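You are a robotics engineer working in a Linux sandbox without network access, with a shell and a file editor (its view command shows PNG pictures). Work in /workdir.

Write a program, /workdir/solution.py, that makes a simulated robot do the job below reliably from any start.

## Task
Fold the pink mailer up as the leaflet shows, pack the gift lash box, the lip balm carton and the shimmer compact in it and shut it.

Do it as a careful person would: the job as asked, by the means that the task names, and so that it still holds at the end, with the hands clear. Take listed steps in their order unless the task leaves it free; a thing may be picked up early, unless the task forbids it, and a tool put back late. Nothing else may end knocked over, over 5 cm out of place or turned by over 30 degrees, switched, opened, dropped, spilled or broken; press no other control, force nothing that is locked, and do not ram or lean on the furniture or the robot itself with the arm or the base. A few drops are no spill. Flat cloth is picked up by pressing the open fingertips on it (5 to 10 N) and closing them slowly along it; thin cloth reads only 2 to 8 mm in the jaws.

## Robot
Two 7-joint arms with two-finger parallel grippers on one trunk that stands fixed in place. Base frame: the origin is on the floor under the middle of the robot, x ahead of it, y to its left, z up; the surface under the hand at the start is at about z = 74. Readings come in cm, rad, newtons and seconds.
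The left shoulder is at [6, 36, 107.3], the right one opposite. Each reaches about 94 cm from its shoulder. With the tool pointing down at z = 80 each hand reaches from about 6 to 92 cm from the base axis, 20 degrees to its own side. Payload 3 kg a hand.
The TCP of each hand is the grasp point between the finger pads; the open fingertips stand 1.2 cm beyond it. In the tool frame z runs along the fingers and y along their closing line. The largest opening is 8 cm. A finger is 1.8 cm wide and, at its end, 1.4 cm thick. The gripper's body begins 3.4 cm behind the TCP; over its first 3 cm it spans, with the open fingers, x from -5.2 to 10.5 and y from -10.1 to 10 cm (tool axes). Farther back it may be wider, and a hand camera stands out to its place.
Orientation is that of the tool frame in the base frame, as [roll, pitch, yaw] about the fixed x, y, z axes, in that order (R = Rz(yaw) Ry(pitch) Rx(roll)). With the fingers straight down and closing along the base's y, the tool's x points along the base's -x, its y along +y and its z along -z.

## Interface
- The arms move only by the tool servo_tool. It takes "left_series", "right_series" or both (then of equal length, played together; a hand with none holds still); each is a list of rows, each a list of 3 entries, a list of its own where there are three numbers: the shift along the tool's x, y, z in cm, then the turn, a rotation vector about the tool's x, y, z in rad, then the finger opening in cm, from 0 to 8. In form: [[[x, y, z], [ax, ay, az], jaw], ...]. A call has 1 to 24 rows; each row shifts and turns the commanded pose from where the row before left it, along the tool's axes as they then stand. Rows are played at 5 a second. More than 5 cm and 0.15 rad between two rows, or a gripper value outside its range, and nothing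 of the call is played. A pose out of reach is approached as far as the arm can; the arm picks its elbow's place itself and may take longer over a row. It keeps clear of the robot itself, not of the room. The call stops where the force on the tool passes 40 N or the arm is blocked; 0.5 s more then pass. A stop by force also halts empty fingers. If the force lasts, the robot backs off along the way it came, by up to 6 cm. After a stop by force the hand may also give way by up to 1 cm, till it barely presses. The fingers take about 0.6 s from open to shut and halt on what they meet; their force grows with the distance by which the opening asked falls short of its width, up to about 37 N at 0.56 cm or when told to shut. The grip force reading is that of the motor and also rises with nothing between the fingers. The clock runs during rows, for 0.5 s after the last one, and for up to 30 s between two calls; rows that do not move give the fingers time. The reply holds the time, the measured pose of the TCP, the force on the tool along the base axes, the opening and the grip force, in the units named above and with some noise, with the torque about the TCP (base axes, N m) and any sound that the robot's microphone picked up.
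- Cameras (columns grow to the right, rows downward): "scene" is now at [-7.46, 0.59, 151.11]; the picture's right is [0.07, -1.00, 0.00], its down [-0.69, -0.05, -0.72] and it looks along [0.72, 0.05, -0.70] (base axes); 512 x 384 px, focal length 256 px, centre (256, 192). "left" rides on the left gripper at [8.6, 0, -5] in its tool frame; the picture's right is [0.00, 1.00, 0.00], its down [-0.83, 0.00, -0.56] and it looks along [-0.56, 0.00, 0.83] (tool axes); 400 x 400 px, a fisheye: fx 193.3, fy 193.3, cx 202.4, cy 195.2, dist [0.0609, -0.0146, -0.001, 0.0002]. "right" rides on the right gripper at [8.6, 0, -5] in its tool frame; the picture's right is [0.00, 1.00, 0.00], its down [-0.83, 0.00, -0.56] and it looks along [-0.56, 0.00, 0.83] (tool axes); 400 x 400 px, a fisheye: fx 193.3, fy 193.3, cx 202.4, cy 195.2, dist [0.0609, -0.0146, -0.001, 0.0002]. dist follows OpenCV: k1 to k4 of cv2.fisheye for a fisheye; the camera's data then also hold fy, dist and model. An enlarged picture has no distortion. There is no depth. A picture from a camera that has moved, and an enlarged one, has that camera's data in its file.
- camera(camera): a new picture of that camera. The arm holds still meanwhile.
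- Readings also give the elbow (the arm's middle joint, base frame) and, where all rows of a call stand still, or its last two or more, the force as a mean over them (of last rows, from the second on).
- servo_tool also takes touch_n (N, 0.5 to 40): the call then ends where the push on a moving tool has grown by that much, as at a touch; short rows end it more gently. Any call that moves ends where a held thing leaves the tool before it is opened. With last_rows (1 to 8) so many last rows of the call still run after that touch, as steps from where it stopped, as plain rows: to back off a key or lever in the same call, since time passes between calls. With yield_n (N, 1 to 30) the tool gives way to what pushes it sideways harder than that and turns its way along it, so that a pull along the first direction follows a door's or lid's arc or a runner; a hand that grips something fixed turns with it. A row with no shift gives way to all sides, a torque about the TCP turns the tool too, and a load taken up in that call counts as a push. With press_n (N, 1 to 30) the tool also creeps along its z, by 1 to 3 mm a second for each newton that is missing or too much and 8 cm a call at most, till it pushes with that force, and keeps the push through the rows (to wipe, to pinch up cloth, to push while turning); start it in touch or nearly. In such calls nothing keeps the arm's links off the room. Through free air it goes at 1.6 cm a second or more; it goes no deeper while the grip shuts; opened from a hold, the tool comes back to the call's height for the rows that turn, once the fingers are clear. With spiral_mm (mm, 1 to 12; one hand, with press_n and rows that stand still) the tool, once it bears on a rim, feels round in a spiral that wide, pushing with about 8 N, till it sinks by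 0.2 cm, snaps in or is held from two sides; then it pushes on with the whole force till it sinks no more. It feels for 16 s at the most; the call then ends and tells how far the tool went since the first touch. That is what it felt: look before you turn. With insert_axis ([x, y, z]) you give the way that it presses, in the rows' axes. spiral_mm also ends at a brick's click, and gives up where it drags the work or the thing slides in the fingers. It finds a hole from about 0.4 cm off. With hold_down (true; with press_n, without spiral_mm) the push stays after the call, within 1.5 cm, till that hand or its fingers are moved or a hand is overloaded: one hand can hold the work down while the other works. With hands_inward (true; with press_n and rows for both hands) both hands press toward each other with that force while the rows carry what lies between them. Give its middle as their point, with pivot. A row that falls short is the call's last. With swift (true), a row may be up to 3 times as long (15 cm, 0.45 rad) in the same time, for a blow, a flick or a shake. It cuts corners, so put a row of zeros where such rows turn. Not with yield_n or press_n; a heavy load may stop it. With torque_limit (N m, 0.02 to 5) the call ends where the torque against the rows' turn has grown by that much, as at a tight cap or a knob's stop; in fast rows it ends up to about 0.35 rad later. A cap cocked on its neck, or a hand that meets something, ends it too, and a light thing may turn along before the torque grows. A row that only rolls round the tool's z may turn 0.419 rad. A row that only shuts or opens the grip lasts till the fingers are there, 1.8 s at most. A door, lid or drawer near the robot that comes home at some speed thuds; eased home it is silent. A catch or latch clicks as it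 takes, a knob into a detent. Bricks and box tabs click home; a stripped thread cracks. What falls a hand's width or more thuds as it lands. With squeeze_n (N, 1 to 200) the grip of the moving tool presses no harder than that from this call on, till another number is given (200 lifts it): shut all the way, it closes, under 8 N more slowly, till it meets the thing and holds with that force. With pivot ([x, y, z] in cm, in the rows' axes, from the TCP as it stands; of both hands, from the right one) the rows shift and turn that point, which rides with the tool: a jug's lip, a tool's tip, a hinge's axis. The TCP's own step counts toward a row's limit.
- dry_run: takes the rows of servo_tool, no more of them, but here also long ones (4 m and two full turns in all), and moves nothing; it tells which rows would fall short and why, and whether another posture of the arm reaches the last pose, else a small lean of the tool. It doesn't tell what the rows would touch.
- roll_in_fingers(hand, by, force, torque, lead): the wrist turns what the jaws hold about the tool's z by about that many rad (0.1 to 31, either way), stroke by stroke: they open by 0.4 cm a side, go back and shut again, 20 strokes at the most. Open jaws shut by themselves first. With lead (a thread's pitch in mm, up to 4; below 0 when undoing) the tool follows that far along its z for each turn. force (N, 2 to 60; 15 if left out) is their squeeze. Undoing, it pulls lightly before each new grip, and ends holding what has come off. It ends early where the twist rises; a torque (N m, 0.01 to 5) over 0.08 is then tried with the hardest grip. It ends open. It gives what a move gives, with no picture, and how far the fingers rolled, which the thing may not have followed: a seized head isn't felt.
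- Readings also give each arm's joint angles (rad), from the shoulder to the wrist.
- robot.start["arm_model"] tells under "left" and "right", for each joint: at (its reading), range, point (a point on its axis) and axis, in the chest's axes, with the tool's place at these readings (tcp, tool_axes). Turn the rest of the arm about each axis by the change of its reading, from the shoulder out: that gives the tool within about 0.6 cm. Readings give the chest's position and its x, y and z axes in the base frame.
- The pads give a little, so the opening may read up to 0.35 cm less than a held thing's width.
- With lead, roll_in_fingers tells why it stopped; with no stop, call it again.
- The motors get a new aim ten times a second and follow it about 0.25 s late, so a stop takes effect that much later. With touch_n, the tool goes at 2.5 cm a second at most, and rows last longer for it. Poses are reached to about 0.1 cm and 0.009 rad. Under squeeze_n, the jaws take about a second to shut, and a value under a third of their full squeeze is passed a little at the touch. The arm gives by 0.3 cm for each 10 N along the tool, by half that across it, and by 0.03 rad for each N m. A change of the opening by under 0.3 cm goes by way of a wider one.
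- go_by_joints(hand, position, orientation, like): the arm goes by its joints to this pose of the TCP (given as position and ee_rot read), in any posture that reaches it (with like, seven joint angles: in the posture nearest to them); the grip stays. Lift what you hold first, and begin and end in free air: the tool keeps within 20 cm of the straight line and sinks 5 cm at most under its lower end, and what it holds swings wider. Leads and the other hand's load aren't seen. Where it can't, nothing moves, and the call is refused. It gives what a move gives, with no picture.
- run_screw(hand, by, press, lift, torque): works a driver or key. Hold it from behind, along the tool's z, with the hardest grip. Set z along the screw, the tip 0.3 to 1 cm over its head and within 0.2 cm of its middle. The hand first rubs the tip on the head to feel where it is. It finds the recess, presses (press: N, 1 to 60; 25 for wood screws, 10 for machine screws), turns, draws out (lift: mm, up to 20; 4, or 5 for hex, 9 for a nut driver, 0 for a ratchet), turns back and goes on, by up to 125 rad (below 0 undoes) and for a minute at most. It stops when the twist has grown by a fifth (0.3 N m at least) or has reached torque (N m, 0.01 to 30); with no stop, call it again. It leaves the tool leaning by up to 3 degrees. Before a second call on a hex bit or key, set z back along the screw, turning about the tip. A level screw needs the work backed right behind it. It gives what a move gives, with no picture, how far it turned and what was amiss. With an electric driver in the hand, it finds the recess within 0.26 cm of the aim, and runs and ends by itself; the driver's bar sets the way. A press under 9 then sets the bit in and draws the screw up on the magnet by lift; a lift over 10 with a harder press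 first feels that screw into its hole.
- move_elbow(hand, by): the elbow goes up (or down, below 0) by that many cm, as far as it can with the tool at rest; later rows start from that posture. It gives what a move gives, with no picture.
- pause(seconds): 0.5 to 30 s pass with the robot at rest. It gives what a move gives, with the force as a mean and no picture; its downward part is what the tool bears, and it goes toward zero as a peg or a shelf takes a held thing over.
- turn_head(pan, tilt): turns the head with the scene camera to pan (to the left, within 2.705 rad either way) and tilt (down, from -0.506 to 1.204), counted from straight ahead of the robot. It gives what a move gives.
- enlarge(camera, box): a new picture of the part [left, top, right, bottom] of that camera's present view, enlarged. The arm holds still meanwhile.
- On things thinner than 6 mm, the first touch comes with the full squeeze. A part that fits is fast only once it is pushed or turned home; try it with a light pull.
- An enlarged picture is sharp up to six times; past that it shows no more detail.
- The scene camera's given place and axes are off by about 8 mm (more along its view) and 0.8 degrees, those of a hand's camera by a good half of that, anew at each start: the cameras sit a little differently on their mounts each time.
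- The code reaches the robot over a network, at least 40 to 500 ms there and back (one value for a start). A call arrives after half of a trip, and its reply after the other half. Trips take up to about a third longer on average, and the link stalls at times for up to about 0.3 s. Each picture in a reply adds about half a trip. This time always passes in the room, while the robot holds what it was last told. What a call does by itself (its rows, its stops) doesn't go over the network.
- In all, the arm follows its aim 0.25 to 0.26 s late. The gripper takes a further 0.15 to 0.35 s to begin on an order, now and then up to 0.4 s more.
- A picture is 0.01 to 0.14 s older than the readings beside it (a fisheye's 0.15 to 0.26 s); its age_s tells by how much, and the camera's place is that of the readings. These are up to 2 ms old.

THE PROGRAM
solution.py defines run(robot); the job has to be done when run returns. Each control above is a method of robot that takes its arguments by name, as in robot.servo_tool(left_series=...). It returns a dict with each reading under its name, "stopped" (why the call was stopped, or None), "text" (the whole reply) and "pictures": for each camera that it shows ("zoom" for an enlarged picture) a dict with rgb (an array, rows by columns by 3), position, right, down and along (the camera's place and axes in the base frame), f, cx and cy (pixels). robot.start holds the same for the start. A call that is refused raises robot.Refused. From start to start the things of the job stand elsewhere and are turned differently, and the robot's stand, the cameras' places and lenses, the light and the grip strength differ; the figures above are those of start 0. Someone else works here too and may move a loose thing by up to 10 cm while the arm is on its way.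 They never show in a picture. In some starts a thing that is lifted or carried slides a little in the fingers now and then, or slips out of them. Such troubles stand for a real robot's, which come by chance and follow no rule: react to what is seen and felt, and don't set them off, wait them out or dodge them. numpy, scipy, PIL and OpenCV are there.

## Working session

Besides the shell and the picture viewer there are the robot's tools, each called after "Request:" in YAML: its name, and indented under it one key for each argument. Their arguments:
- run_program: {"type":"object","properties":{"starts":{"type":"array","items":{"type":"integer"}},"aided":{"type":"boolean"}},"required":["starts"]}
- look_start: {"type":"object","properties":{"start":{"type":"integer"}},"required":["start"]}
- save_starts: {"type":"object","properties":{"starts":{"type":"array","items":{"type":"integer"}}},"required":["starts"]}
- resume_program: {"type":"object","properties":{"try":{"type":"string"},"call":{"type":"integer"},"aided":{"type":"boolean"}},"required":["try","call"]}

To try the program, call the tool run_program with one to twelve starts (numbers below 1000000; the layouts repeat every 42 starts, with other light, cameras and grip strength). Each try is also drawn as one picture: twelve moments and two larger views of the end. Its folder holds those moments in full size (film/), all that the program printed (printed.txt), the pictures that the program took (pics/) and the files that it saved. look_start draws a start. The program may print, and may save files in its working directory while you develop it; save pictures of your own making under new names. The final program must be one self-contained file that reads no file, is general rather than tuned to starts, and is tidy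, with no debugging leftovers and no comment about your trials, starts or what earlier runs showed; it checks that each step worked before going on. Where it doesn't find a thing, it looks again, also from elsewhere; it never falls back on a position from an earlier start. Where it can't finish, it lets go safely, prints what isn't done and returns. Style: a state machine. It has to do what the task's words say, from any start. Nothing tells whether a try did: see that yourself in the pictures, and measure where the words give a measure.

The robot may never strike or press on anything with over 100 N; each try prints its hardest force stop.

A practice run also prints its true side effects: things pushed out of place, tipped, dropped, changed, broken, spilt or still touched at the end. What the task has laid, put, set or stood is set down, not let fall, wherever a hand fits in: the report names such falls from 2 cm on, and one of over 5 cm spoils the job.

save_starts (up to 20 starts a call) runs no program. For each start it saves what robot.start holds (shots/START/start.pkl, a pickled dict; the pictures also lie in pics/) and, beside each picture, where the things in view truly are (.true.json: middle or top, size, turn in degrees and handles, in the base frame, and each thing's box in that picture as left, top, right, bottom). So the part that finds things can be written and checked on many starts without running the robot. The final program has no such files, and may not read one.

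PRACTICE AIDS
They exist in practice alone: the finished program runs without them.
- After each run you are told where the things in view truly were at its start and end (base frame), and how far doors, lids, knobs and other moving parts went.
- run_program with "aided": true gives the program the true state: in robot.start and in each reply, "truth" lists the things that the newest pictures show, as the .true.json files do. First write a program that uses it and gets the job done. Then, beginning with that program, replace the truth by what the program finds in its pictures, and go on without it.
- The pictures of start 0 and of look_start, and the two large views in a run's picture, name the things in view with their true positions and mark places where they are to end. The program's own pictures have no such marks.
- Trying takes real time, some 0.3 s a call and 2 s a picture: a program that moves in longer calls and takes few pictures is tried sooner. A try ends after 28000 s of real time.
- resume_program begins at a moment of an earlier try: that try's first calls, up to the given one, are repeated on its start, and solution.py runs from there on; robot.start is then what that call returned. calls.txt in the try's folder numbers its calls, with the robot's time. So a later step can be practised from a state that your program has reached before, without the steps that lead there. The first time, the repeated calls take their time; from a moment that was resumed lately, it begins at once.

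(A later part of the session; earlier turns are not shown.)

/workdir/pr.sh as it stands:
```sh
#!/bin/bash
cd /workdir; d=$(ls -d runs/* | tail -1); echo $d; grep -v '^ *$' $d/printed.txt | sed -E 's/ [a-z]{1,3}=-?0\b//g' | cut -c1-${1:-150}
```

```bash
cd /workdir && cat dev/steps.py
```

```text
Z=V(0,0,1)
def lerp(x,xs,ys): return float(np.interp(x,xs,ys))
def state(b,h,t='',q=False):
    b.pic(h); m=b.T['pink mailer']; b.last=[x for x in b.last if x['name'].split()[2:3]!=['left' if h=='right' else 'right']]
    print(f'   [{t}]#{b.n}',m['centre'],m['yaw'],'tilt',m['tilt'],' '.join(f"{''.join(w[0] for w in x['name'].split()[2:])}={x['now']:.0f}" for x in b.last if 'now' in x and abs(x['now'])>1.5),'L',b.force('left'),'R',b.force('right'),np.round(b.r[h+'_joint angles'],1) if q else '')
def walk(b,h,H,v,L,cam,W,n,rise,psi):
    """get a fingertip's face under the edge of a flat flap; returns B(u,w,rho,psi,phi), edge u, give, rho"""
    S=W+2.8; R0=H.tool(cam); sy=np.sign(R0[:,1]@H.d(0,1,0)); sx=-np.sign(R0[:,0]@H.d(1,0,0))
    oA=(0.87*sx,sy*S/2,1.2); oB=(0.87*sx,-sy*S/2,1.2)
    def Rr(rho,psi,phi=0): return rot(H.d(0,1,0),phi)@rot(Z,psi)@rot(H.d(1,0,0),rho)@R0
    A=lambda u,w,rho,psi: at(H.p(u,v+S/2,w),Rr(rho,psi),W,oA)
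    B=lambda u,w,rho,psi,phi=0: at(H.p(u,v-S/2,w),Rr(rho,psi,phi),W,oB)
    def where(o): p,Q=b.pose(h); return H.inv(p+Q@V(*o))
    def fu(): return H.R.T@b.force(h)
    z=0.06; u=L-n/22
    b.go(h,A(L+0.7,10,0,psi),A(L+0.7,1.2,0,psi),quiet=True)
    b.go(h,*[A(L+0.7,w,0,psi) for w in (0.8,0.5,0.3,0.18,z)],A(u,z,0,psi),step=0.12,quiet=True) 
    for i in range(3):
        f=fu()[0]; print('   press',where(oA),fu())
        if f>n*0.78: break
        u-=np.clip((n-f)/20,0.1,0.4); b.go(h,A(u,z,0,psi),step=0.1,quiet=True)
    e=where(oA)[0]; rho=np.degrees(np.arcsin(rise/S))
    b.go(h,*[A(u,z+S*sin(a),a,psi) for a in np.linspace(0,rho,7)[1:]],*[A(u,z+rise,rho,a) for a in np.linspace(psi,0,4)[1:]],*[B(u,z,rho,a) for a in np.linspace(0,-psi,4)[1:]],quiet=True)
    print('   B in',where(oB),fu())
    return B,e,e-u,rho
def front_wall(b,F,h='right',g='left'):
    hold(b,g,F,(-3.5,3),F.tool(90,-35),n=20,side=F.d(0,-3,0))
    H=F.sub(0,-6.4,-90); L=6.3; psi=5; rise=0.5
    B,e,d,rho=walk(b,h,H,5,L,0,2,9,rise,psi)
    def Q(w,phi): return B(e-L+np.sqrt(L*L-(w+rise-0.1)**2)-rise*np.tan(np.radians(phi))-lerp(w,[1.5,4],[d*0.85,0.15]),w,rho,-psi,phi)
    b.go(h,*[Q(0.06+1.74*sin(a),a) for a in np.linspace(2,16,8)],*[Q(w,16) for w in np.linspace(0.7,2.6,9)],*[Q(w,16) for w in np.linspace(2.9,4.8,7)])
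    def S(a): k=lerp(a,[60,90],[1,0]); return B(e-L+4.85*cos(a)/sin(a)+0.14,4.85,rho*k,-psi*k,16*k)
    b.go(h,*[S(a) for a in range(60,97,4)],quiet=True); b.wait(2); state(b,h,'fw up')
    b.go(h,*[S(a) for a in (80,65)],B(7,4.85,0,0,0),B(7,12,0,0,0),step=1,quiet=True)
    b.shift(g,V(0,0,3),quiet=True); b.shift(g,V(0,10,15),quiet=True)
def wall_grip(F,h,x,a,jaw,r=3.6,z=0):
    """jaws round the front wall standing at angle a"""
    R=rot(F.d(1,0,0),90-a)@F.tool(0 if h=='right' else 180)
    return at(F.p(x,-6.4-r*cos(a),z+0.14+r*sin(a)),R,jaw)
def pinch_front(b,F,h,x,a=58,upto=90):
    b.go(h,wall_grip(F,h,x,a,5,14),wall_grip(F,h,x,a,5,7.5),quiet=True)
    b.go(h,wall_grip(F,h,x,a,5),step=1,quiet=True); b.grip(h,0,squeeze_n=200)
    if upto!=a: b.go(h,*[wall_grip(F,h,x,t,0) for t in np.linspace(a,upto,8)[1:]],quiet=True)
def carry(b,F,G,h,x,a):
    n=int(max(np.linalg.norm(G.o-F.o)/1.0,abs(G.yaw-F.yaw)/3))+2
    P=[Frame(*(F.o+(G.o-F.o)*t)[:2],F.yaw+(G.yaw-F.yaw)*t) for t in np.linspace(0,1,n)]
    b.go(h,*[wall_grip(f,h,x,a,0,z=0.4) for f in P],wall_grip(G,h,x,a,0))
def let_go_front(b,F,h,x,a):
    b.go(h,wall_grip(F,h,x,a,6),quiet=True); b.go(h,wall_grip(F,h,x,a,6,14),quiet=True)
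def tilted(F,w,axis,y,a):
    """pose w turned by a about the line along X through (y, table)"""
    p,R,j=w; Q=rot(F.d(*axis),a); c=F.p(0,y,0); return (c+Q@(p-c),Q@R,j)
def back_wall(b,F,h='left',g='right',top=150):
    s=-1
    def tool(phi,lead=0): return rot(Z,s*lead)@rot(F.d(0,s,0),phi)@F.tool(90+90*s)
    def S(a,r=13.8):
        lead=18*sin(a)*lerp(a,[35,70],[0,1]); phi=lerp(a,[90,140],[86,76])
        k=0.87*abs(cos(a))+1.4*abs(sin(a))+0.14
        return at(F.p(s*11.5,6.4+r*cos(a)+k*sin(a),0.14+r*sin(a)-k*cos(a)),tool(phi,lead),0)
    T=lambda x,w,phi: at(F.p(s*x,20.2,w),tool(phi),0)
    G=lambda t: (tilted(F,wall_grip(F,g,3,58,0),(1,0,0),30.8,-t)[0],wall_grip(F,g,3,58,0)[1],0)
    b.move(**{h:[T(18,12,45),T(18,1.2,45)],g:[G(0),G(0)]},quiet=True)
    b.go(g,*[G(t) for t in np.linspace(0,22,6)],quiet=True)
    b.go(h,T(13.2,1.2,45),step=1.2,quiet=True)
    t=np.linspace(0,1,13)[1:]
    b.move(**{h:[T(lerp(k,[0,1],[13.2,11.5]),lerp(k,[0,1],[1.2,5.8]),lerp(k,[0,1],[45,86])) for k in t],g:[G(22*(1-k)) for k in t]})
    let_go_front(b,F,g,3,58); state(b,h,'let go')
    hold(b,g,F,(1,-0.5),F.tool(-90),n=15,z=1.2,up=12); state(b,h,'held')
    b.go(h,*[S(a) for a in range(32,86,4)],quiet=True)
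    b.go(h,*[S(a) for a in (70,55,42,30)],quiet=True); state(b,h,'back off')
    b.shift(g,V(0,0,10),quiet=True)
    hold(b,g,F,(20.5,0),F.tool(0,-8),n=18,up=10); state(b,h,'held 2')
    b.go(h,*[S(a,lerp(a,[50,120],[14.3,13.4])) for a in range(40,141,5)],quiet=True); state(b,h,'140')
    P=lambda a: press_pose(F,a)
    b.shift(g,V(0,0,4),quiet=True); b.go(g,at(F.p(21,4,12),F.tool(10),8),at(F.p(19,10,12),F.tool(90),8),off(P(118),F.d(0,2,3)),quiet=True); state(b,g,'above',1); F1=true_frame(b); P=lambda a: press_pose(F1,a)
    b.go(g,*[P(a) for a in np.linspace(118,146,8)],quiet=True); state(b,g,'146')
    b.go(g,*[P(a) for a in np.linspace(146.5,158,20)],quiet=True); state(b,g,'pressed'); b.wait(6); state(b,g,'pressed')
    b.go(g,*[P(a) for a in np.linspace(158,118,8)],off(P(118),F.d(0,2,3)),at(F.p(21,10,12),F.tool(90),8),at(F.p(28,0,16),F.tool(0),8),quiet=True)
    b.go(h,*[S(a,13.4) for a in np.linspace(140,75,14)],quiet=True); state(b,h,'rest')
    b.shift(h,F.d(s*10,0,4),quiet=True)
def press_pose(F,a): return against(F.p(3,6.4+5.2*cos(a),0.14+5.2*sin(a)),F.d(0,-sin(a),cos(a)),F.tool(90),8)
def lean(F,cam,out=0,back=0,s=1):
    """hand heading cam, leaning toward the side s and toward the lid"""
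    t=F.d(-back,s*out,0); return Rot.from_rotvec(np.radians(t)).as_matrix()@F.tool(cam)
def level(F,s,phi,az=0):
    """fingers pointing in from the side s, camera up; az swings the wrist to the front"""
    return rot(Z,-s*az)@rot(F.d(0,s,0),phi)@F.tool(90+90*s)
def against(c,n,R,jaw=0,one=None):
    """fingertips pushing along n on the plane through c; one: direction of the only finger that touches"""
    m=R.T@n; o=V(0.87*np.clip(m[0]*8,-1,1),(1.4 if one is None else 0.7)*np.clip(m[1]*3,-1,1),0)
    return at(c-n*(0.14+n@(R@o)),R,jaw,(0,0 if one is None else np.sign(R[:,1]@one)*(jaw/2+0.7),1.2))
def off(w,d,jaw=None): return (w[0]+d,w[1],w[2] if jaw is None else jaw)
def ear_pose(F,s,side,wall,a,R,height,r,*k):
    up=F.d(0,side*cos(wall),sin(wall)); inw=F.d(0,-side*sin(wall),cos(wall)); out=F.d(s,0,0)
    return against(F.p(10*s,6.4*side,0.14)+up*height+(out*cos(a)+inw*sin(a))*r,inw*cos(a)-out*sin(a),R,*k)
def grip_pose(F,s,x=6,a=88,jaw=0,z=0): return wall_grip(F,HAND[s],s*x,a,jaw,z=z)
def bear(b,h,n):
    for i in range(3):
        f=b.force(h)[2]
        if abs(f-n)<3: break
        b.shift(h,V(0,0,-np.clip((n-f)/19,-0.5,0.6)),step=0.25,quiet=True)
    print('   bear',b.force(h))
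def take_front(b,F,s,a=55,x=6):
    g=HAND[s]
    b.go(g,grip_pose(F,s,x,a,5,z=10),wall_grip(F,g,s*x,a,5,7.5),quiet=True)
    b.go(g,grip_pose(F,s,x,a,5 if a<80 else 3),step=1,quiet=True); b.grip(g,0,quiet=True)
    b.go(g,*[grip_pose(F,s,x,t) for t in np.linspace(a,88,7 if a<80 else 2)[1:]],quiet=True)
def move_box(b,F,G,s,x=6):
    n=int(max(np.linalg.norm(G.o-F.o)/1.5,abs(G.yaw-F.yaw)/3))+2
    P=[Frame(*(F.o+(G.o-F.o)*t)[:2],F.yaw+(G.yaw-F.yaw)*t) for t in np.linspace(0,1,n)]
    b.go(HAND[s],*[grip_pose(f,s,x,z=0.4) for f in P],grip_pose(G,s,x),quiet=True)
def leave_front(b,F,s,a=55,x=6):
    g=HAND[s]
    b.go(g,*[grip_pose(F,s,x,t) for t in np.linspace(88,a,5 if a<80 else 1)],grip_pose(F,s,x,a,3),quiet=True)
    b.go(g,wall_grip(F,g,s*x,a,3,8),off(grip_pose(F,s,x,88,3,z=14),F.d(s*16,-3,0)),quiet=True)
def front_ear(F,s,a): return ear_pose(F,s,-1,88,a,level(F,s,76,15),4.6,lerp(a,[30,110],[4,3.2]))
def back_ear1(F,s,bw,a):
    R=level(F,s,75,0)
    if a>=0: return ear_pose(F,s,1,bw,a,R,4.4,4.6)
    return off(ear_pose(F,s,1,bw,0,R,4.4,4.6),F.d(s*(cos(a)-1),-sin(a),0)*5.9)
def back_ear2(F,s,bw,a): return ear_pose(F,s,1,bw,a,lean(F,-90,lerp(a,[90,140],[12,18]),-28,s),4.0,lerp(a,[30,110],[4.4,3.5]),8,F.d(-s,0,0))
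def ears(b,F,s,bw):
    h=HAND[s]; out=F.d(s*4,0,0)
    P=lambda a: front_ear(F,s,a)
    b.go(h,off(P(-14),out+V(0,0,5)),off(P(-14),out),quiet=True)
    b.go(h,P(-14),*[P(a) for a in np.linspace(-5,142,15)],quiet=True); b.wait(2); state(b,h,'front ear')
    b.go(h,*[P(a) for a in np.linspace(145,70,6)[1:]],off(P(68),2*out),quiet=True)
    P=lambda a: back_ear1(F,s,bw,a)
    b.go(h,off(P(-14),out),off(P(-60),1.6*out),P(-60),*[P(a) for a in np.linspace(-48,72,13)],quiet=True); b.wait(1); state(b,h,'back ear 1')
    b.go(h,P(55),P(38),off(P(38),1.5*out),quiet=True)
    P=lambda a: back_ear2(F,s,bw,a)
    b.go(h,at(F.p(s*23,0,9),F.tool(-90),8),off(P(25),out+V(0,0,2)),off(P(25),out),quiet=True); state(b,h,'between',1)
    b.go(h,*[P(a) for a in np.linspace(25,138,13)],quiet=True); b.wait(2); state(b,h,'back ear 2',1)
    b.go(h,*[P(a) for a in np.linspace(138,66,6)[1:]],off(P(66),out+V(0,0,2)),at(F.p(s*23,-1,10),F.tool(-90),0),quiet=True)
def chain(o,t,r):
    """point of the inner wall's outer face, r from its hinge; outer wall at o, both top creases together at t"""
    d=V(cos(o+t),sin(o+t))
    return V(0,0.14)+6.3*V(cos(o),sin(o))+0.68*V(cos(o+t/2),sin(o+t/2))+r*d+0.14*V(d[1],-d[0])
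def flap_pose(F,s,o,t):
    u,w=chain(o,t,4.0); n=F.d(-s*sin(o+t),0,cos(o+t))
    return against(F.p(s*(10.33+u),-3.5,w)+0.14*n,n,level(F,s,lerp(o,[12,35,70],[55,72,78]),lerp(o,[30,80],[0,15])))
def under_flap(F,s,x,z): return at(F.p(s*x,-3.5,z),level(F,s,55),0)
def raise_flap(b,F,s):
    h=HAND[s]; g=HAND[-s]
    b.move(**{h:[under_flap(F,s,26.5,8),under_flap(F,s,26.5,1.6)],g:[grip_pose(F,-s),grip_pose(F,-s,z=6)]},quiet=True)
    b.go(h,under_flap(F,s,21.8,1.6),step=1.2,quiet=True); state(b,h,'under')
    b.go(g,grip_pose(F,-s,z=0.5),grip_pose(F,-s,z=-0.1),grip_pose(F,-s,z=-0.7),step=0.8,quiet=True); bear(b,g,16); state(b,h,'down')
    b.go(h,*[flap_pose(F,s,o,8) for o in np.linspace(14,90,13)],*[flap_pose(F,s,90,t) for t in np.linspace(20,62,5)],quiet=True); state(b,h,'flap up')
    b.go(h,flap_pose(F,s,85,40),flap_pose(F,s,65,30),flap_pose(F,s,40,25),off(flap_pose(F,s,40,25),F.d(s*3,0,2)),quiet=True)
def straddle(F,s,o,t,r,phi,jaw=None,gap=0,y=-1):
    """inner finger on the inner wall; without jaw, the outer finger stands gap outside the upright outer wall"""
    n=V(sin(o+t),-cos(o+t)); P=chain(o,t,r)+n*1.4*max(0,sin(o+t+phi))
    if jaw is None: jaw=(0.14+gap-P[0])/cos(phi)
    R=lean(F,-90,phi,0,s); sy=-np.sign(R[:,1]@F.d(s,0,0))
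    return at(F.p(s*(10.33+P[0]),y,P[1]),R,jaw,(0,sy*jaw/2,1.2))
def side_path(F,s):
    S=lambda *a,**k: straddle(F,s,*a,**k)
    return {'start':[off(S(40,22,3.2,36,5.6),F.d(s*3,0,0))],
     'up':[S(o,24,3.2,lerp(o,[40,90],[36,30]),5.6) for o in np.linspace(40,90,7)],
     'level':[S(90,t,3.2,28,5.6) for t in np.linspace(35,86,8)],
     'in':[S(90,t,3.2,26,gap=g) for t,g in((88,0.9),(90,0.5),(92,0.2),(94,0),(96,0),(98,0))],
     'down':[S(90,t,lerp(t,[100,140],[3.2,3.5]),lerp(t,[100,140],[25,10]),gap=-0.05) for t in np.linspace(103,140,9)],
     'near':[S(90,t,lerp(t,[140,165],[3.5,3.8]),lerp(t,[140,165],[10,0]),gap=-0.05) for t in np.linspace(144,172,8)]}
def side_up(b,F,s):
    h=HAND[s]
    for k,w in side_path(F,s).items(): b.go(h,*w,quiet=True); state(b,h,k)
    b.grip(h,0); b.wait(1); state(b,h,'shut'); snap(b,F,12,(s*8,0,4))
    b.grip(h,3,quiet=True); b.shift(h,V(0,0,8),quiet=True); state(b,h,'off')
def item_pose(x,z,jaw):
    az=np.degrees(np.arctan2(x['centre'][1]+36,x['centre'][0]-6)); psi=(x['yaw']+90-az+90)%180-90+az
    return at(V(*x['centre'][:2],z),rz(psi)@DOWN,jaw)
def drop_pose(F,x,z,jaw=0): return at(F.p(x,-0.2,z),lean(F,-90,-x*2.2,0),jaw)
def pack(b,F):
    h='right'
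    for n,x,w in(('gift lash box',-4.9,4.5),('lip balm carton',-0.1,4.5),('shimmer compact',4.9,5)):
        t=b.T[n]
        b.go(h,item_pose(t,88,7),item_pose(t,77.5,7),quiet=True); b.go(h,item_pose(t,75.05,7),step=0.8,quiet=True); b.grip(h,0)
        b.go(h,item_pose(t,86,0),drop_pose(F,x,12),drop_pose(F,x,4),quiet=True); b.go(h,drop_pose(F,x,2.3),step=0.5)
        b.grip(h,w+0.5,quiet=True); b.go(h,drop_pose(F,x,12,w+0.5),quiet=True); state(b,h,n); print(F.inv(b.T[n]['centre']),b.T[n]['yaw'])
TOP=6.44
def tuck_grip(F,s,t,jaw,x=5.8,lam=2):
    c=F.p(0,6.4-12.46*sin(lam),TOP+12.46*cos(lam)); Q=rot(F.d(1,0,0),t+lam)
    return at(c+Q@F.d(s*x,0,3.2),Q@level(F,s,70),jaw)
def fold_tuck(b,F,s):
    h=HAND[s]
    b.go(h,tuck_grip(F,s,0,7,18),tuck_grip(F,s,0,7),quiet=True); b.grip(h,0)
    b.go(h,*[tuck_grip(F,s,t,0) for t in np.linspace(0,92,14)]); b.wait(1); state(b,h,'tuck')
    b.go(h,*[tuck_grip(F,s,t,0) for t in np.linspace(92,48,5)],tuck_grip(F,s,48,3),quiet=True)
    b.go(h,tuck_grip(F,s,48,3,19),quiet=True); state(b,h,'tuck off')
def wing_push(F,s,a): return against(F.p(s*9.22,6.2,TOP+6)+F.d(s*cos(a),-sin(a),0)*3.4,F.d(-s*sin(a),-cos(a),0),level(F,s,88))
def wing_jaws(F,s,x,gap,jaw=None): return at(F.p(s*x,6.8-gap/2,TOP+6),level(F,s,88),gap if jaw is None else jaw)
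def fold_wing(b,F,s):
    h=HAND[s]; P=lambda a: wing_push(F,s,a)
    b.go(h,off(P(-30),F.d(s*7,0,0)),P(-30),*[P(a) for a in np.linspace(-10,80,9)],quiet=True); state(b,h,'wing 80')
    b.go(h,*[off(wing_jaws(F,s,9.95,j),F.d(0,j-3.9,0)) for j in (1,2,3,3.9,3.9,3.9)],quiet=True)
    b.go(h,wing_jaws(F,s,6.4,3.9),step=0.6,quiet=True); state(b,h,'wing in')
    b.go(h,*[wing_jaws(F,s,6.4,j) for j in (3.3,2.7,2.1,1.6,1.2)],wing_jaws(F,s,6.4,1.2,0),quiet=True); b.wait(5); state(b,h,'wing shut')
    b.go(h,*[wing_jaws(F,s,6.4,j) for j in (2,3,3.9,3.9)],wing_jaws(F,s,19,3.9),quiet=True); state(b,h,'wing off')
def backstop(F,y=0,x=-6.0):
    R=level(F,-1,72,-25); return off(against(F.p(x,6.4,4.2),F.d(0,-1,0),R),F.d(0,y,0))
def corner(F,lam,t,phi,give=0,jaw=4.0,x=-5.5):
    R=lean(F,0,0,-phi); sy=-np.sign(R[:,1]@F.d(0,1,0)); th=lam+t
    n=F.d(0,cos(th),sin(th)); c=F.p(x,6.4-12.46*sin(lam)-2.9*sin(th),TOP+12.46*cos(lam)+2.9*cos(th))+n*(0.14+1.4*max(0,sin(90+phi-th)))
    return at(c+F.d(0,give,0),R,jaw,(0,sy*jaw/2,1.2))
def on_lid(F,lam,phi,jaw,r=9.2,x=-5.5):
    R=lean(F,0,0,-phi); sy=np.sign(R[:,1]@F.d(0,1,0))
    return at(F.p(x,6.4-r*sin(lam)+0.14*cos(lam),TOP+r*cos(lam)+0.14*sin(lam)),R,jaw,(0,sy*jaw/2,1.2))
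LID=[(0,30,0,0),(0,50,0,0),(2,65,0,0),(4,80,0,0),(8,95,0,0),(14,105,3,0),(22,110,8,0.1),(30,112,13,0.3),(38,113,18,0.45),(46,113,23,0.6),(53,113,28,0.65),(59,113,32,0.7),(64,113,35,0.7),(68,112,35,0.7),(71,110,35,0.7)]
def shut(b,F):
    h='right'
    b.go('left',off(backstop(F,3),F.d(-14,0,8)),off(backstop(F,3),F.d(-8,0,0)),backstop(F,1),quiet=True); b.go('left',backstop(F),step=0.4,quiet=True)
    W=[corner(F,*k) for k in LID]
    b.go(h,off(W[0],F.d(24,0,5)),off(W[0],V(0,0,5)),W[0],quiet=True)
    for a,e in((1,6),(6,10),(10,13),(13,15)): b.go(h,*W[a:e],step=1,quiet=True); state(b,h,'lid %d %d'%LID[e-1][:2])
    b.go(h,*[on_lid(F,lerp(k,[0,1],[71,76]),35*(1-k),4+2.5*k) for k in np.linspace(0.2,1,6)],quiet=True); state(b,h,'on lid')
    b.go(h,on_lid(F,92,0,6.5),step=0.5,quiet=True); b.wait(2); state(b,h,'pressed')
    b.shift(h,V(0,0,10),quiet=True); b.go('left',backstop(F,2),off(backstop(F,2),F.d(-14,0,6)),quiet=True); b.wait(3); state(b,h,'end')
def angles(b,F):
    snap(b,F,18,(0,0,4)); return {''.join(w[0] for w in x['name'].split()[2:]):x['now'] for x in b.T.values() if 'now' in x}
def hand_over(b,F,s,x=6,x_old=6):
    """the hand of side s takes the upright front wall and the other lets go"""
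    g=HAND[s]; h=HAND[-s]
    b.go(g,grip_pose(F,s,x+6,88,4,z=9),grip_pose(F,s,x,88,4,z=5),quiet=True); b.go(g,grip_pose(F,s,x,88,4),step=1,quiet=True); b.grip(g,0,quiet=True)
    b.go(h,grip_pose(F,-s,x_old,88,3),quiet=True); b.go(h,grip_pose(F,-s,x_old,88,3,z=5),grip_pose(F,-s,x_old+6,88,3,z=9),quiet=True)
```

```bash
cd /workdir && cat dev/kin.py dev/e12.py dev/e13.py
```

```text
AM={'left': {'at': [0.13177, 0.24504, 0.08186, 1.96437, -0.02478, 0.93305, 0.22619], 'range': [[-2.86234, 2.86234], [-1.72788, 1.72788], [-2.86234, 2.86234], [0.10472, 3.03687], [-2.86234, 2.86234], [-0.57596, 3.12414], [-3.64774, 2.07694]], 'point': [[6.0, 36.0, 0.0], [6.0, 36.0, 0.0], [13.6, 34.99, 30.66], [21.42, 33.28, 28.66], [56.32, 25.47, 12.42], [56.32, 25.47, 12.42], [64.9, 23.5, 1.72]], 'axis': [[0.0, 0.0, -1.0], [0.1313, 0.9913, 0.0], [-0.2405, 0.0319, -0.9701], [0.2095, 0.9776, -0.0198], [-0.783, 0.1798, 0.5954], [0.2239, 0.9746, 0.0001], [-0.0001, 0.0, 1.0]], 'slides': [False, False, False, False, False, False, False], 'tcp': [64.9, 23.5, -8.28], 'tool_axes': [[-1.0, -0.0004, -0.0001], [-0.0004, 1.0, 0.0], [0.0001, 0.0, -1.0]]}, 'right': {'at': [0.08535, 0.02025, 0.07121, 2.10679, -0.00175, 1.01473, 0.15708], 'range': [[-2.86234, 2.86234], [-1.72788, 1.72788], [-2.86234, 2.86234], [0.10472, 3.03687], [-2.86234, 2.86234], [-0.57596, 3.12414], [-3.64774, 2.07694]], 'point': [[6.0, -36.0, 0.0], [6.0, -36.0, 0.0], [6.64, -35.95, 31.59], [14.78, -34.66, 31.43], [51.3, -28.88, 18.16], [51.3, -28.88, 18.16], [59.99, -27.5, 7.46]], 'axis': [[0.0, 0.0, 1.0], [-0.0852, 0.9964, 0.0], [0.0201, 0.0017, 0.9998], [-0.1558, 0.9878, 0.0014], [0.8388, 0.1331, -0.5279], [-0.1568, 0.9876, 0.0], [0.0, 0.0, -1.0]], 'slides': [False, False, False, False, False, False, False], 'tcp': [59.99, -27.5, -2.54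], 'tool_axes': [[-1.0, -0.0004, 0.0], [-0.0004, 1.0, 0.0], [0.0, 0.0, -1.0]]}}
CH=V(0,0,107.3)
def rodr(k,a):
    K=np.array([[0,-k[2],k[1]],[k[2],0,-k[0]],[-k[1],k[0],0]]); return np.eye(3)+np.sin(a)*K+(1-np.cos(a))*K@K
class Arm:
    def __init__(s,h):
        m=AM[h]; s.at=np.array(m['at']); s.lim=np.array(m['range']); s.P=np.array(m['point'])+CH; A=np.array(m['axis']); s.A=A/np.linalg.norm(A,axis=1)[:,None]
        s.tcp=np.array(m['tcp'])+CH; s.R=np.array(m['tool_axes']).T
    def fk(s,q):
        R=np.eye(3); t=np.zeros(3); P=[];A=[]
        for i in range(7):
            P.append(R@s.P[i]+t); A.append(R@s.A[i]); Q=rodr(s.A[i],q[i]-s.at[i]); t=R@(s.P[i]-Q@s.P[i])+t; R=R@Q
        p=R@s.tcp+t; P=np.array(P);A=np.array(A)
        return p,R@s.R,np.r_[np.cross(A,p-P).T/100,A.T],P
    def ik(s,q,p,R,bias=None,k=0,it=12,lam=0.02):
        q=np.array(q,float)
        for i in range(it):
            a,Q,J,_=s.fk(q); e=np.r_[(p-a)/100,Rot.from_matrix(R@Q.T).as_rotvec()]
            Ji=J.T@np.linalg.inv(J@J.T+lam**2*np.eye(6)); d=Ji@e
            if bias is not None and i<it-4: d+=(np.eye(7)-Ji@J)@(k*(bias-q))
            q=np.clip(q+d*min(1,0.4/(np.abs(d).max()+1e-9)),*s.lim.T)
        return q,np.linalg.norm(e[:3])*100+np.linalg.norm(e[3:])*20
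ARM={h:Arm(h) for h in AM}
def dense(h,W,step=3,astep=0.11):
    out=[]
    for (p0,R0,_),(p,R,_) in zip(W,W[1:]):
        (t0,y0),(t1,y1)=split(h,p0,R0),split(h,p,R)
        m=max(1,int(np.ceil(np.linalg.norm(p-p0)/step)),int(np.ceil(np.hypot(np.linalg.norm(t1-t0),np.radians(y1-y0))/astep)))
        out+=[(p0+(p-p0)*k/m,Rot.from_rotvec(t0+(t1-t0)*k/m).as_matrix()@rz(y0+(y1-y0)*k/m)@DOWN) for k in range(1,m+1)]
    return out
def follow(h,q,W,**k):
    A=ARM[h]; p,R,_,_=A.fk(q); worst=0
    for p,R in dense(h,[(p,R,0)]+list(W)): q,e=A.ik(q,p,R,**k); worst=max(worst,e)
    return q,worst
def swivel(h,p,R,sw):
    s=1 if h=='right' else -1; A=ARM[h]; S=V(6,-s*36,107.3); az=s*np.arctan2(p[1]-S[1],p[0]-6)
    q,_=A.ik(V(az,0.2,0,2.0,0,0.9,az),p,R,it=30)
    def ang(q):
        P=A.fk(q)[3]; ax=P[4]-S; ax/=np.linalg.norm(ax); up=Z-ax*ax[2]; up/=np.linalg.norm(up); e=P[3]-S
        return np.degrees(np.arctan2(e@np.cross(ax,up)*s,e@up))
    for i in range(120):
        a=ang(q)
        if abs(a-sw)<1.5: break
        n=np.linalg.svd(A.fk(q)[2])[2][-1]
        q,_=A.ik(q+0.05*n*np.sign((ang(q+0.01*n)-a)*(sw-a)+1e-12),p,R,it=3)
    return q
def park(b,F,s,sw=0,jaw=0):
    h=HAND[s]; w=at(F.p(s*27,-3,16),F.tool(-90),jaw); b.go(h,w,step=4.5,astep=0.14,quiet=True)
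    q=swivel(h,w[0],w[1],sw); q0=np.array(b.r[h+'_joint angles'])
    if np.abs(q-q0).max()>0.3:
        t=b.r['time_s']; b.call('go_by_joints',hand=h,position=[float(x) for x in w[0]],orientation=[float(x) for x in Rot.from_matrix(w[1]).as_euler('xyz')],like=[float(x) for x in q])
        print('   park',h,q0,q,np.array(b.r[h+'_joint angles']),f"{b.r['time_s']-t:.1f}s",b.pose(h)[0]-w[0]); b.cmd[h]=w[:2]
def see(b,F,*a): snap(b,F,*a); F=true_frame(b); print(F,'call',b.n); return F
def run_(robot):
    b=Bot(robot); G=Frame(47,24,-90)
    back_wall(b,G); park(b,G,-1,50); park(b,G,1); F=see(b,G)
    take_front(b,F,1); G=Frame(52,22,-90); move_box(b,F,G,1); F=see(b,G)
    ears(b,F,-1,90); park(b,F,-1); hand_over(b,F,-1); park(b,F,1); F=see(b,F)
    ears(b,F,1,88); park(b,F,1); F=see(b,F,16)
    raise_flap(b,F,1); snap(b,F,16,(8,0,4)); print(b.n); side_up(b,F,1); park(b,F,1)
    if angles(b,F)['row']<80: return
    G=Frame(52,14,-90); move_box(b,F,G,-1); hand_over(b,G,1); park(b,G,-1); F=see(b,G)
    raise_flap(b,F,-1); side_up(b,F,-1); park(b,F,-1); leave_front(b,F,1,88)
    if angles(b,F)['low']<80: return
    park(b,F,1); F=see(b,F,40,(20,0,0))
    pack(b,F); park(b,F,1); F=see(b,F)
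    take_front(b,F,-1,88); bear(b,'left',12); fold_tuck(b,F,1); fold_wing(b,F,1); park(b,F,1)
    hand_over(b,F,1,5); park(b,F,-1); bear(b,'right',12); fold_wing(b,F,-1); leave_front(b,F,1,88,5); park(b,F,-1); park(b,F,1); F=see(b,F)
    shut(b,F); park(b,F,1); snap(b,F,16)
def away(b,F,s): p,R=b.cmd[HAND[s]]; b.go(HAND[s],(F.p(s*30,0,20),F.tool(90-90*s),0),quiet=True)
def run_(robot):
    b=Bot(robot); b.jaw['left']=0; snap(b,Frame(47.6,23.6,-87.5),16); F=true_frame(b); print(F)
    for h in('left','right'): print(b.r[h+'_joint angles'])
    print([j['range'] for j in robot.start['arm_model']['right']['joints']] if 'arm_model' in robot.start and 'joints' in robot.start['arm_model']['right'] else '')
    raise_flap(b,F,1); snap(b,F,16,(8,0,4)); print(b.n); side_up(b,F,1)
    b.shift('right',F.d(20,0,3),quiet=True)
    if angles(b,F)['row']<80: return
    G=Frame(47,14,-90); move_box(b,F,G,-1); leave_front(b,G,-1,88); snap(b,G); F=true_frame(b); print(F,b.n)
    take_front(b,F,1,88); raise_flap(b,F,-1); side_up(b,F,-1); b.shift('left',F.d(-20,0,5),quiet=True); leave_front(b,F,1,88)
    if angles(b,F)['low']<80: return
    snap(b,F,40,(20,0,0)); F=true_frame(b); print(F,b.n)
    pack(b,F); b.shift('right',F.d(22,0,10),quiet=True); snap(b,F); F=true_frame(b); print(F,b.n)
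    take_front(b,F,-1,88); bear(b,'left',12); fold_tuck(b,F,1); fold_wing(b,F,1); leave_front(b,F,-1,88)
    take_front(b,F,1,88,4.5); bear(b,'right',12); fold_wing(b,F,-1); leave_front(b,F,1,88,4.5); snap(b,F); F=true_frame(b); print(F,b.n)
    shut(b,F); b.shift('right',F.d(20,0,5),quiet=True); snap(b,F,16)
```

```bash
cd /workdir && ./pr.sh 220; tail -25 runs/037_start1/calls.txt | cut -c1-200; ls runs/037_start1 runs/037_start1/pics | tail -30; cat dev/geo.py
```

```text
runs/037_start1
   off right [ 0.3  -0.11  0.21] [0.838, 0.487, 0.258, 1.852, -0.958, 0.763, 0.182]
#5 t=77.9 l e [ 0.02 -0.01 -0.  ] 0.2d F [-0.7, 1.1, -1.7] w 0.02 
#5 t=77.9 r e [-0.19 -0.04 -0.  ] 0.3d F [-0.7, -1.0, 2.8] w 0.24 
   [let go]#8 [47.2, 23.9, 75.9] -90.0 tilt 13 llw=3 fw=51 bw=2 L [-0.3  0.5 -0.1] R [ 0.6 -0.3  0.1] 
#11 t=90.8 r e [-0.01  0.13 -0.89] 0.2d F [1.9, 1.9, 12.9] w 7.97 
   [held]#12 [47.3, 23.7, 74.1] -91.0 tilt 0 llw=12 fw=51 bw=23 l=7 L [-1.2  0.1 -2. ] R [ 1.9  1.9 12.9] 
   [back off]#15 [47.3, 23.7, 74.1] -91.0 tilt 0 fw=51 bw=32 L [-0.6  0.4  0.5] R [ 0.5  0.4 15.5] 
#19 t=107.9 r e [0.01 0.03 0.02] 0.1d F [0.5, 0.7, 17.5] w 8.0 
   [held 2]#20 [47.2, 23.6, 74.2] -91.0 tilt 0 bw=32 L [-0.7 -0.6  0.3] R [ 0.5  0.7 17.5] 
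   [140]#22 [46.9, 23.7, 74.2] -90.0 tilt 0 llw=5 l=6 L [1.7 0.1 0.1] R [ 1.  -0.2 18.2] 
   off right [-0.31 -0.25 -0.09] [0.401, 1.045, 0.698, 1.288, -0.691, 1.061, -1.948]
   [above]#25 [47.1, 24.0, 74.1] -86.0 tilt 0 bw=133 l=5 L [-0.2 -1.5  1.4] R [-0.5 -0.4 -0.2] [ 0.4  1.   0.7  1.3 -0.7  1.1 -1.9]
   [146]#27 [46.8, 24.0, 74.1] -85.0 tilt 0 bw=138 rbe=-4 L [-0.6 -0.3 -0.2] R [ 1.  -1.3  7.8] 
   [pressed]#29 [46.6, 24.0, 74.1] -86.0 tilt 0 bw=146 rbe=-21 L [-0.3  0.2 -0.3] R [ 1.3 -3.3 14.2] 
   [pressed]#31 [46.6, 24.0, 74.1] -86.0 tilt 0 bw=148 rbe=-28 L [-1.1 -0.4  0.6] R [ 0.5 -2.5 12.3] 
   [rest]#35 [46.2, 24.0, 74.1] -80.0 tilt 0 lbe=-13 bw=88 L [-0.4  0.  -0.1] R [ 0.4 -0.2  1.1] 
   park left [-0.61 -0.13  0.24  2.69  0.06  0.58 -0.42] [ 1.02 -0.87 -1.47  2.6  -1.09  1.03  0.38] [ 1.01 -0.81 -1.47  2.61 -1.04  0.98  0.35] 4.2s [-0.03 -0.05 -0.03]
   park right [ 0.15  0.14  0.56  2.38 -0.13  0.64  0.81] [ 0.72  0.12  0.    2.38 -0.    0.64  0.72] [ 0.7   0.12  0.01  2.38 -0.01  0.65  0.72] 2.0s [ 0.04  0.   -0.04]
   snap#42 [46.2, 24.0, 74.1] -80.0 tilt 0 llw=2 lbe=-13
Frame(46.17,24.03,-79.67) call 42
   snap#48 [52.1, 22.0, 74.2] -90.0 tilt 0 fw=87 bw=82 rbe=-13
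Frame(52.10,22.01,-90.00) call 48
   [front ear]#52 [52.1, 22.0, 74.2] -90.0 tilt 0 lfe=140 fw=87 lbe=-13 bw=82 L [ 0.1  1.2 -0.2] R [-0.2 -2.1  2.3] 
   [back ear 1]#56 [51.7, 21.9, 74.6] -89.0 tilt 2 lbe=40 low=-10 fw=89 lwt=8 lfe=79 L [11.1 22.4 10.9] R [ -6.9 -15.8  10.8] 
   [between]#60 [52.1, 22.1, 74.4] -90.0 tilt 1 fw=88 lbe=18 low=-2 bw=87 L [-0.1 -0.2  0.1] R [-1.1  0.1  4.3] [ 1.8 -0.9 -2.3  2.2 -1.8  0.1  1. ]
   [back ear 2]#63 [52.2, 22.0, 74.2] -91.0 tilt 0 lbe=126 fw=87 lfe=79 bw=78 L [ 0.2  1.  -0.1] R [-0.4 -2.   3.6] [ 1.8 -1.  -2.2  2.3 -2.1  0.2  1.3]
   park left [ 1.24 -0.53 -1.58  2.51 -0.79  0.8   0.27] [-0.29 -0.01  0.    2.56 -0.    0.6  -0.29] [-0.19 -0.02 -0.1   2.56  0.    0.59 -0.3 ] 3.6s [-0.03  0.    0.  ]
   snap#73 [52.2, 22.0, 74.2] -90.0 tilt 0 lfe=79 fw=87 lbe=70 lwt=1 bw=78 liw=1 llw=1 l=-1
Frame(52.19,21.99,-89.73) call 73
   [front ear]#77 [52.2, 22.1, 74.2] -90.0 tilt 1 rfe=136 fw=87 rbe=-13 bw=78 L [-0.6  1.3  0.8] R [ 0.6 -1.2  0.4] 
   [back ear 1]#81 [52.1, 22.0, 74.2] -90.0 tilt 0 rbe=67 fw=87 rfe=77 L [-0.6 -0.1 -0.6] R [-0.5 -0.3  1.2] 
   [between]#85 [52.1, 22.0, 74.2] -90.0 tilt 1 fw=87 rbe=35 bw=86 L [0.5 0.2 0.7] R [ 0.2 -0.1  0.3] [ 0.8  0.7 -0.2  2.2  0.  -0.3  0.7]
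   [back ear 2]#88 [52.2, 22.1, 74.2] -90.0 tilt 1 rbe=134 fw=87 rfe=77 bw=85 L [-0.3  1.2  0.7] R [-0.4 -1.   0.1] [ 0.9  0.8 -0.2  2.   0.1 -0.2  0.7]
   off right [ 0.3   0.18 -0.09] [0.796, 0.202, -0.175, 2.269, 0.056, 0.672, 0.581]
   snap#91 [52.1, 22.0, 74.2] -90.0 tilt 1 lfe=79 fw=87 lbe=70 lwt=1 bw=81 liw=1 rfe=77 llw=1
Frame(52.10,21.99,-90.00) call 91
   off right [-0.24 -0.26 -0.03] [0.36, 0.579, 0.072, 2.265, 1.758, 0.831, 0.351]
   [under]#94 [51.2, 22.0, 77.2] -90.0 tilt 29 fw=59 rfe=77 rbe=76 bw=76 L [-0.1  0.3 -0.6] R [ 0.1 -0.5  1.2] 
   bear [-6.   5.3 17.1]
   [down]#97 [52.2, 22.1, 74.2] -90.0 tilt 0 riw=5 fw=88 rwt=6 row=10 rfe=77 rbe=76 bw=76 L [-6.   5.3 17.1] R [-0.1  0.  -0.8] 
   [flap up]#99 [52.3, 22.1, 74.2] -90.0 tilt 0 riw=13 rwt=43 fw=87 rfe=90 row=90 rbe=95 L [-1.  -0.6 10.2] R [ 0.6 -2.7  1.3] 
   snap#101 [52.3, 22.1, 74.1] -90.0 tilt 0 lfe=79 fw=87 riw=1 rwt=19 lbe=70 row=45 lwt=1 rfe=84 bw=76 rbe=76
101
   [start]#103 [52.3, 22.0, 74.1] -90.0 tilt 0 fw=87 rwt=19 row=43 rfe=84 bw=76 rbe=76 L [-1.5  1.  12.4] R [-0.6  0.3  0.1] 
   [up]#105 [52.3, 22.0, 74.1] -90.0 tilt 0 riw=3 rwt=26 fw=87 row=87 rfe=89 rbe=89 L [-1.5  0.  10.9] R [0.  0.3 0.3] 
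   off right [0.02 0.03 0.42] [0.836, 0.642, -0.012, 1.915, 1.044, 0.389, -0.113]
   [level]#107 [52.3, 22.0, 74.1] -90.0 tilt 0 rwt=61 riw=13 row=90 rfe=90 fw=87 rbe=99 bw=76 L [0.1 0.3 9.9] R [-0.2  0.2  2.4] 
   [in]#109 [52.3, 22.0, 74.1] -90.0 tilt 0 rwt=58 riw=39 row=89 rfe=90 fw=87 rbe=96 bw=77 L [-0.9 -1.2  9.4] R [ 0.8 -0.3  5.2] 
#110 t=317.9 r e [ 0.01 -0.07  0.47] 0.1d F [-0.3, -1.5, 3.2] w 3.21 stopped in row 9 (right hand): the held thing left the tool; the comma
llow a turn about the tool's z of: [1.92, -4.887]
chest position: [0.02, 0.02, 107.31]
chest axes: [[1.0, 0.0, -0.0001], [0.0, 1.0, -0.0001], [0.0001, 0.0001, 1.0]]
head pan, tilt: [-0.014, 0.831]
stopped in row 9 (right hand): the held thing left the tool; the commanded pose is now the measured one
ABORT
109 274.1 s servo_tool
110 277.0 s pause
111 277.3 s camera
112 280.7 s servo_tool
113 281.9 s servo_tool
114 282.2 s enlarge
115 287.2 s servo_tool
116 289.0 s servo_tool
117 289.3 s camera
118 292.0 s servo_tool
119 293.2 s servo_tool
120 293.5 s camera
121 298.1 s servo_tool
122 298.4 s camera
123 301.0 s servo_tool
124 301.3 s enlarge
125 305.6 s servo_tool
126 305.9 s camera
127 308.5 s servo_tool
128 308.8 s camera
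129 311.3 s servo_tool
130 311.6 s camera
131 314.4 s servo_tool
132 314.7 s camera
133 317.9 s servo_tool
114_left.json
114_left.png
126_zoom.json
126_zoom.png
131_right.json
131_right.png
136_right.json
136_right.png
140_right.json
140_right.png
144_right.json
144_right.png
147_zoom.json
147_zoom.png
151_right.json
151_right.png
154_right.json
154_right.png
156_right.json
156_right.png
158_zoom.json
158_zoom.png
161_right.json
161_right.png
163_right.json
163_right.png
165_right.json
165_right.png
167_right.json
167_right.png
exec(open('/workdir/dev/lib.py').read()); exec(open('/workdir/dev/steps.py').read())
import cv2
def rect(a,b,c,d): return [(a,c),(b,c),(b,d),(a,d)]
PAN={'floor':(None,None,None,rect(-10.33,10.33,-6.4,6.4)),
 'fw':('floor',(0,-6.4),(-1,0),rect(-10,10,-12.7,-6.4)),'bw':('floor',(0,6.4),(1,0),rect(-10,10,6.4,12.7)),
 'l':('bw',(0,12.7),(1,0),rect(-9.22,9.22,12.7,25.16)),'tf':('l',(0,25.16),(1,0),[(-8.7,25.16),(8.7,25.16),(8.7,29.3),(7.2,30.8),(-7.2,30.8),(-8.7,29.3)])}
for s,n in((1,'r'),(-1,'l')):
    m=lambda P:[(s*x,y) for x,y in P]
    PAN[n+'fe']=('fw',(10*s,0),(0,-s),m([(10,-6.7),(10,-12.55),(13.6,-12.3),(15.9,-11),(15.9,-7.1)]))
    PAN[n+'be']=('bw',(10*s,0),(0,-s),m([(10,6.7),(10,12.55),(13.6,12.3),(15.9,11),(15.9,7.1)]))
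    PAN[n+'ow']=('floor',(10.33*s,0),(0,-s),m(rect(10.33,16.63,-6.55,6.55)))
    PAN[n+'wt']=(n+'ow',(16.63*s,0),(0,-s),m(rect(16.63,17.31,-6.2,6.2)))
    PAN[n+'iw']=(n+'wt',(17.31*s,0),(0,-s),m([(17.31,-6.2),(23.52,-5.9),(23.52,5.9),(17.31,6.2)]))
    PAN[n+'lw']=('l',(9.22*s,0),(0,-s),m([(9.22,12.8),(11.3,13.6),(13.3,15.5),(14.6,18.1),(14.6,22.7),(9.22,24.5)]))
def samp(P):
    P=np.array(P,float); out=[]
    for a,b in zip(P,np.roll(P,-1,0)): out+=list(np.linspace(a,b,int(np.linalg.norm(b-a)/0.3)+2))
    for x in np.arange(P[:,0].min(),P[:,0].max(),0.5):
        for y in np.arange(P[:,1].min(),P[:,1].max(),0.5):
            if cv2.pointPolygonTest(P.astype('f4'),(x,y),False)>0: out.append((x,y))
    return np.c_[np.array(out),np.full(len(out),0.14)]
PTS={n:samp(p[3]) for n,p in PAN.items()}
def blank(**A):
    T={};out={}
    for n,(par,pv,ax,_) in PAN.items():
        if par is None: T[n]=(np.eye(3),np.zeros(3))
        else:
            Q=rot((*ax,0),A.get(n,0)); c=V(*pv,0.14); R,t=T[par]; T[n]=(R@Q,R@(c-Q@c)+t)
        out[n]=PTS[n]@T[n][0].T+T[n][1]
    return out
def boxes(w):
    B={'body':(-2.2,2.2,-10.2,10.2,-6,-3.4),'body2':(-3.1,3.1,-9.8,9.8,-10.3,-6),'block':(-5.2,-3,-2.5,2.5,-9.5,-4.5),'cam':(3,10.5,-2.2,2.2,-7,-3.3),'wrist':(-4.6,4.6,-4.6,4.6,-32,-10.3)}
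    for s in(1,-1):
        B['tip%+d'%s]=(-.87,.87,*sorted((s*w/2,s*(w/2+1.4))),-.6,1.2); B['base%+d'%s]=(-1.05,1.05,*sorted((s*(w/2+.5),s*(w/2+2.6))),-3.4,-1.4)
    return B
def sd(q,b):
    b=np.array(b).reshape(3,2); d=np.abs(q-b.mean(1))-(b[:,1]-b[:,0])/2
    return (np.linalg.norm(np.maximum(d,0),axis=1)+np.minimum(d.max(1),0)).min()
def hand_pts(w):
    p,R,j=w; out={}
    for n,b in boxes(j).items():
        g=np.stack(np.meshgrid(*[np.linspace(b[i],b[i+1],int((b[i+1]-b[i])/1)+2) for i in(0,2,4)]),-1).reshape(-1,3); out[n]=g@R.T+p
    return out
def check(w,B,other=None,lim=1.0,t=''):
    p,R,j=w; res=[]; O=dict(B)
    if other is not None: O.update({'o_'+k:v for k,v in hand_pts(other).items()})
    for n,b in boxes(j).items():
        for k,P in O.items():
            d=sd((P-p)@R,b)
            if d<lim: res.append((d,f'{n}/{k}'))
    for n,P in hand_pts(w).items():
        if P[:,2].min()<lim: res.append((P[:,2].min(),n+'/table'))
    print(t,' '.join(f'{k}={d:.1f}' for d,k in sorted(res)[:7]))
F0=Frame(0,0,0,0)
```

```bash
cd /workdir && python3 mont.py /tmp/m.png 3 1.0 runs/037_start1/pics/158_zoom.png runs/037_start1/pics/165_right.png runs/037_start1/pics/167_right.png && cat mont.py
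```

```text
import sys
from PIL import Image, ImageDraw
# usage: mont.py out cols scale files...
out,cols,scale=sys.argv[1],int(sys.argv[2]),float(sys.argv[3])
ims=[Image.open(f).convert('RGB') for f in sys.argv[4:]]
ims=[i.resize((int(i.width*scale),int(i.height*scale)),Image.LANCZOS) for i in ims]
w=max(i.width for i in ims);h=max(i.height for i in ims)
W=Image.new('RGB',(w*cols,h*((len(ims)+cols-1)//cols)))
for k,i in enumerate(ims):
    ImageDraw.Draw(i).text((3,3),sys.argv[4+k].split('/')[-1],fill=(255,255,0))
    W.paste(i,(w*(k%cols),h*(k//cols)))
W.save(out)
```

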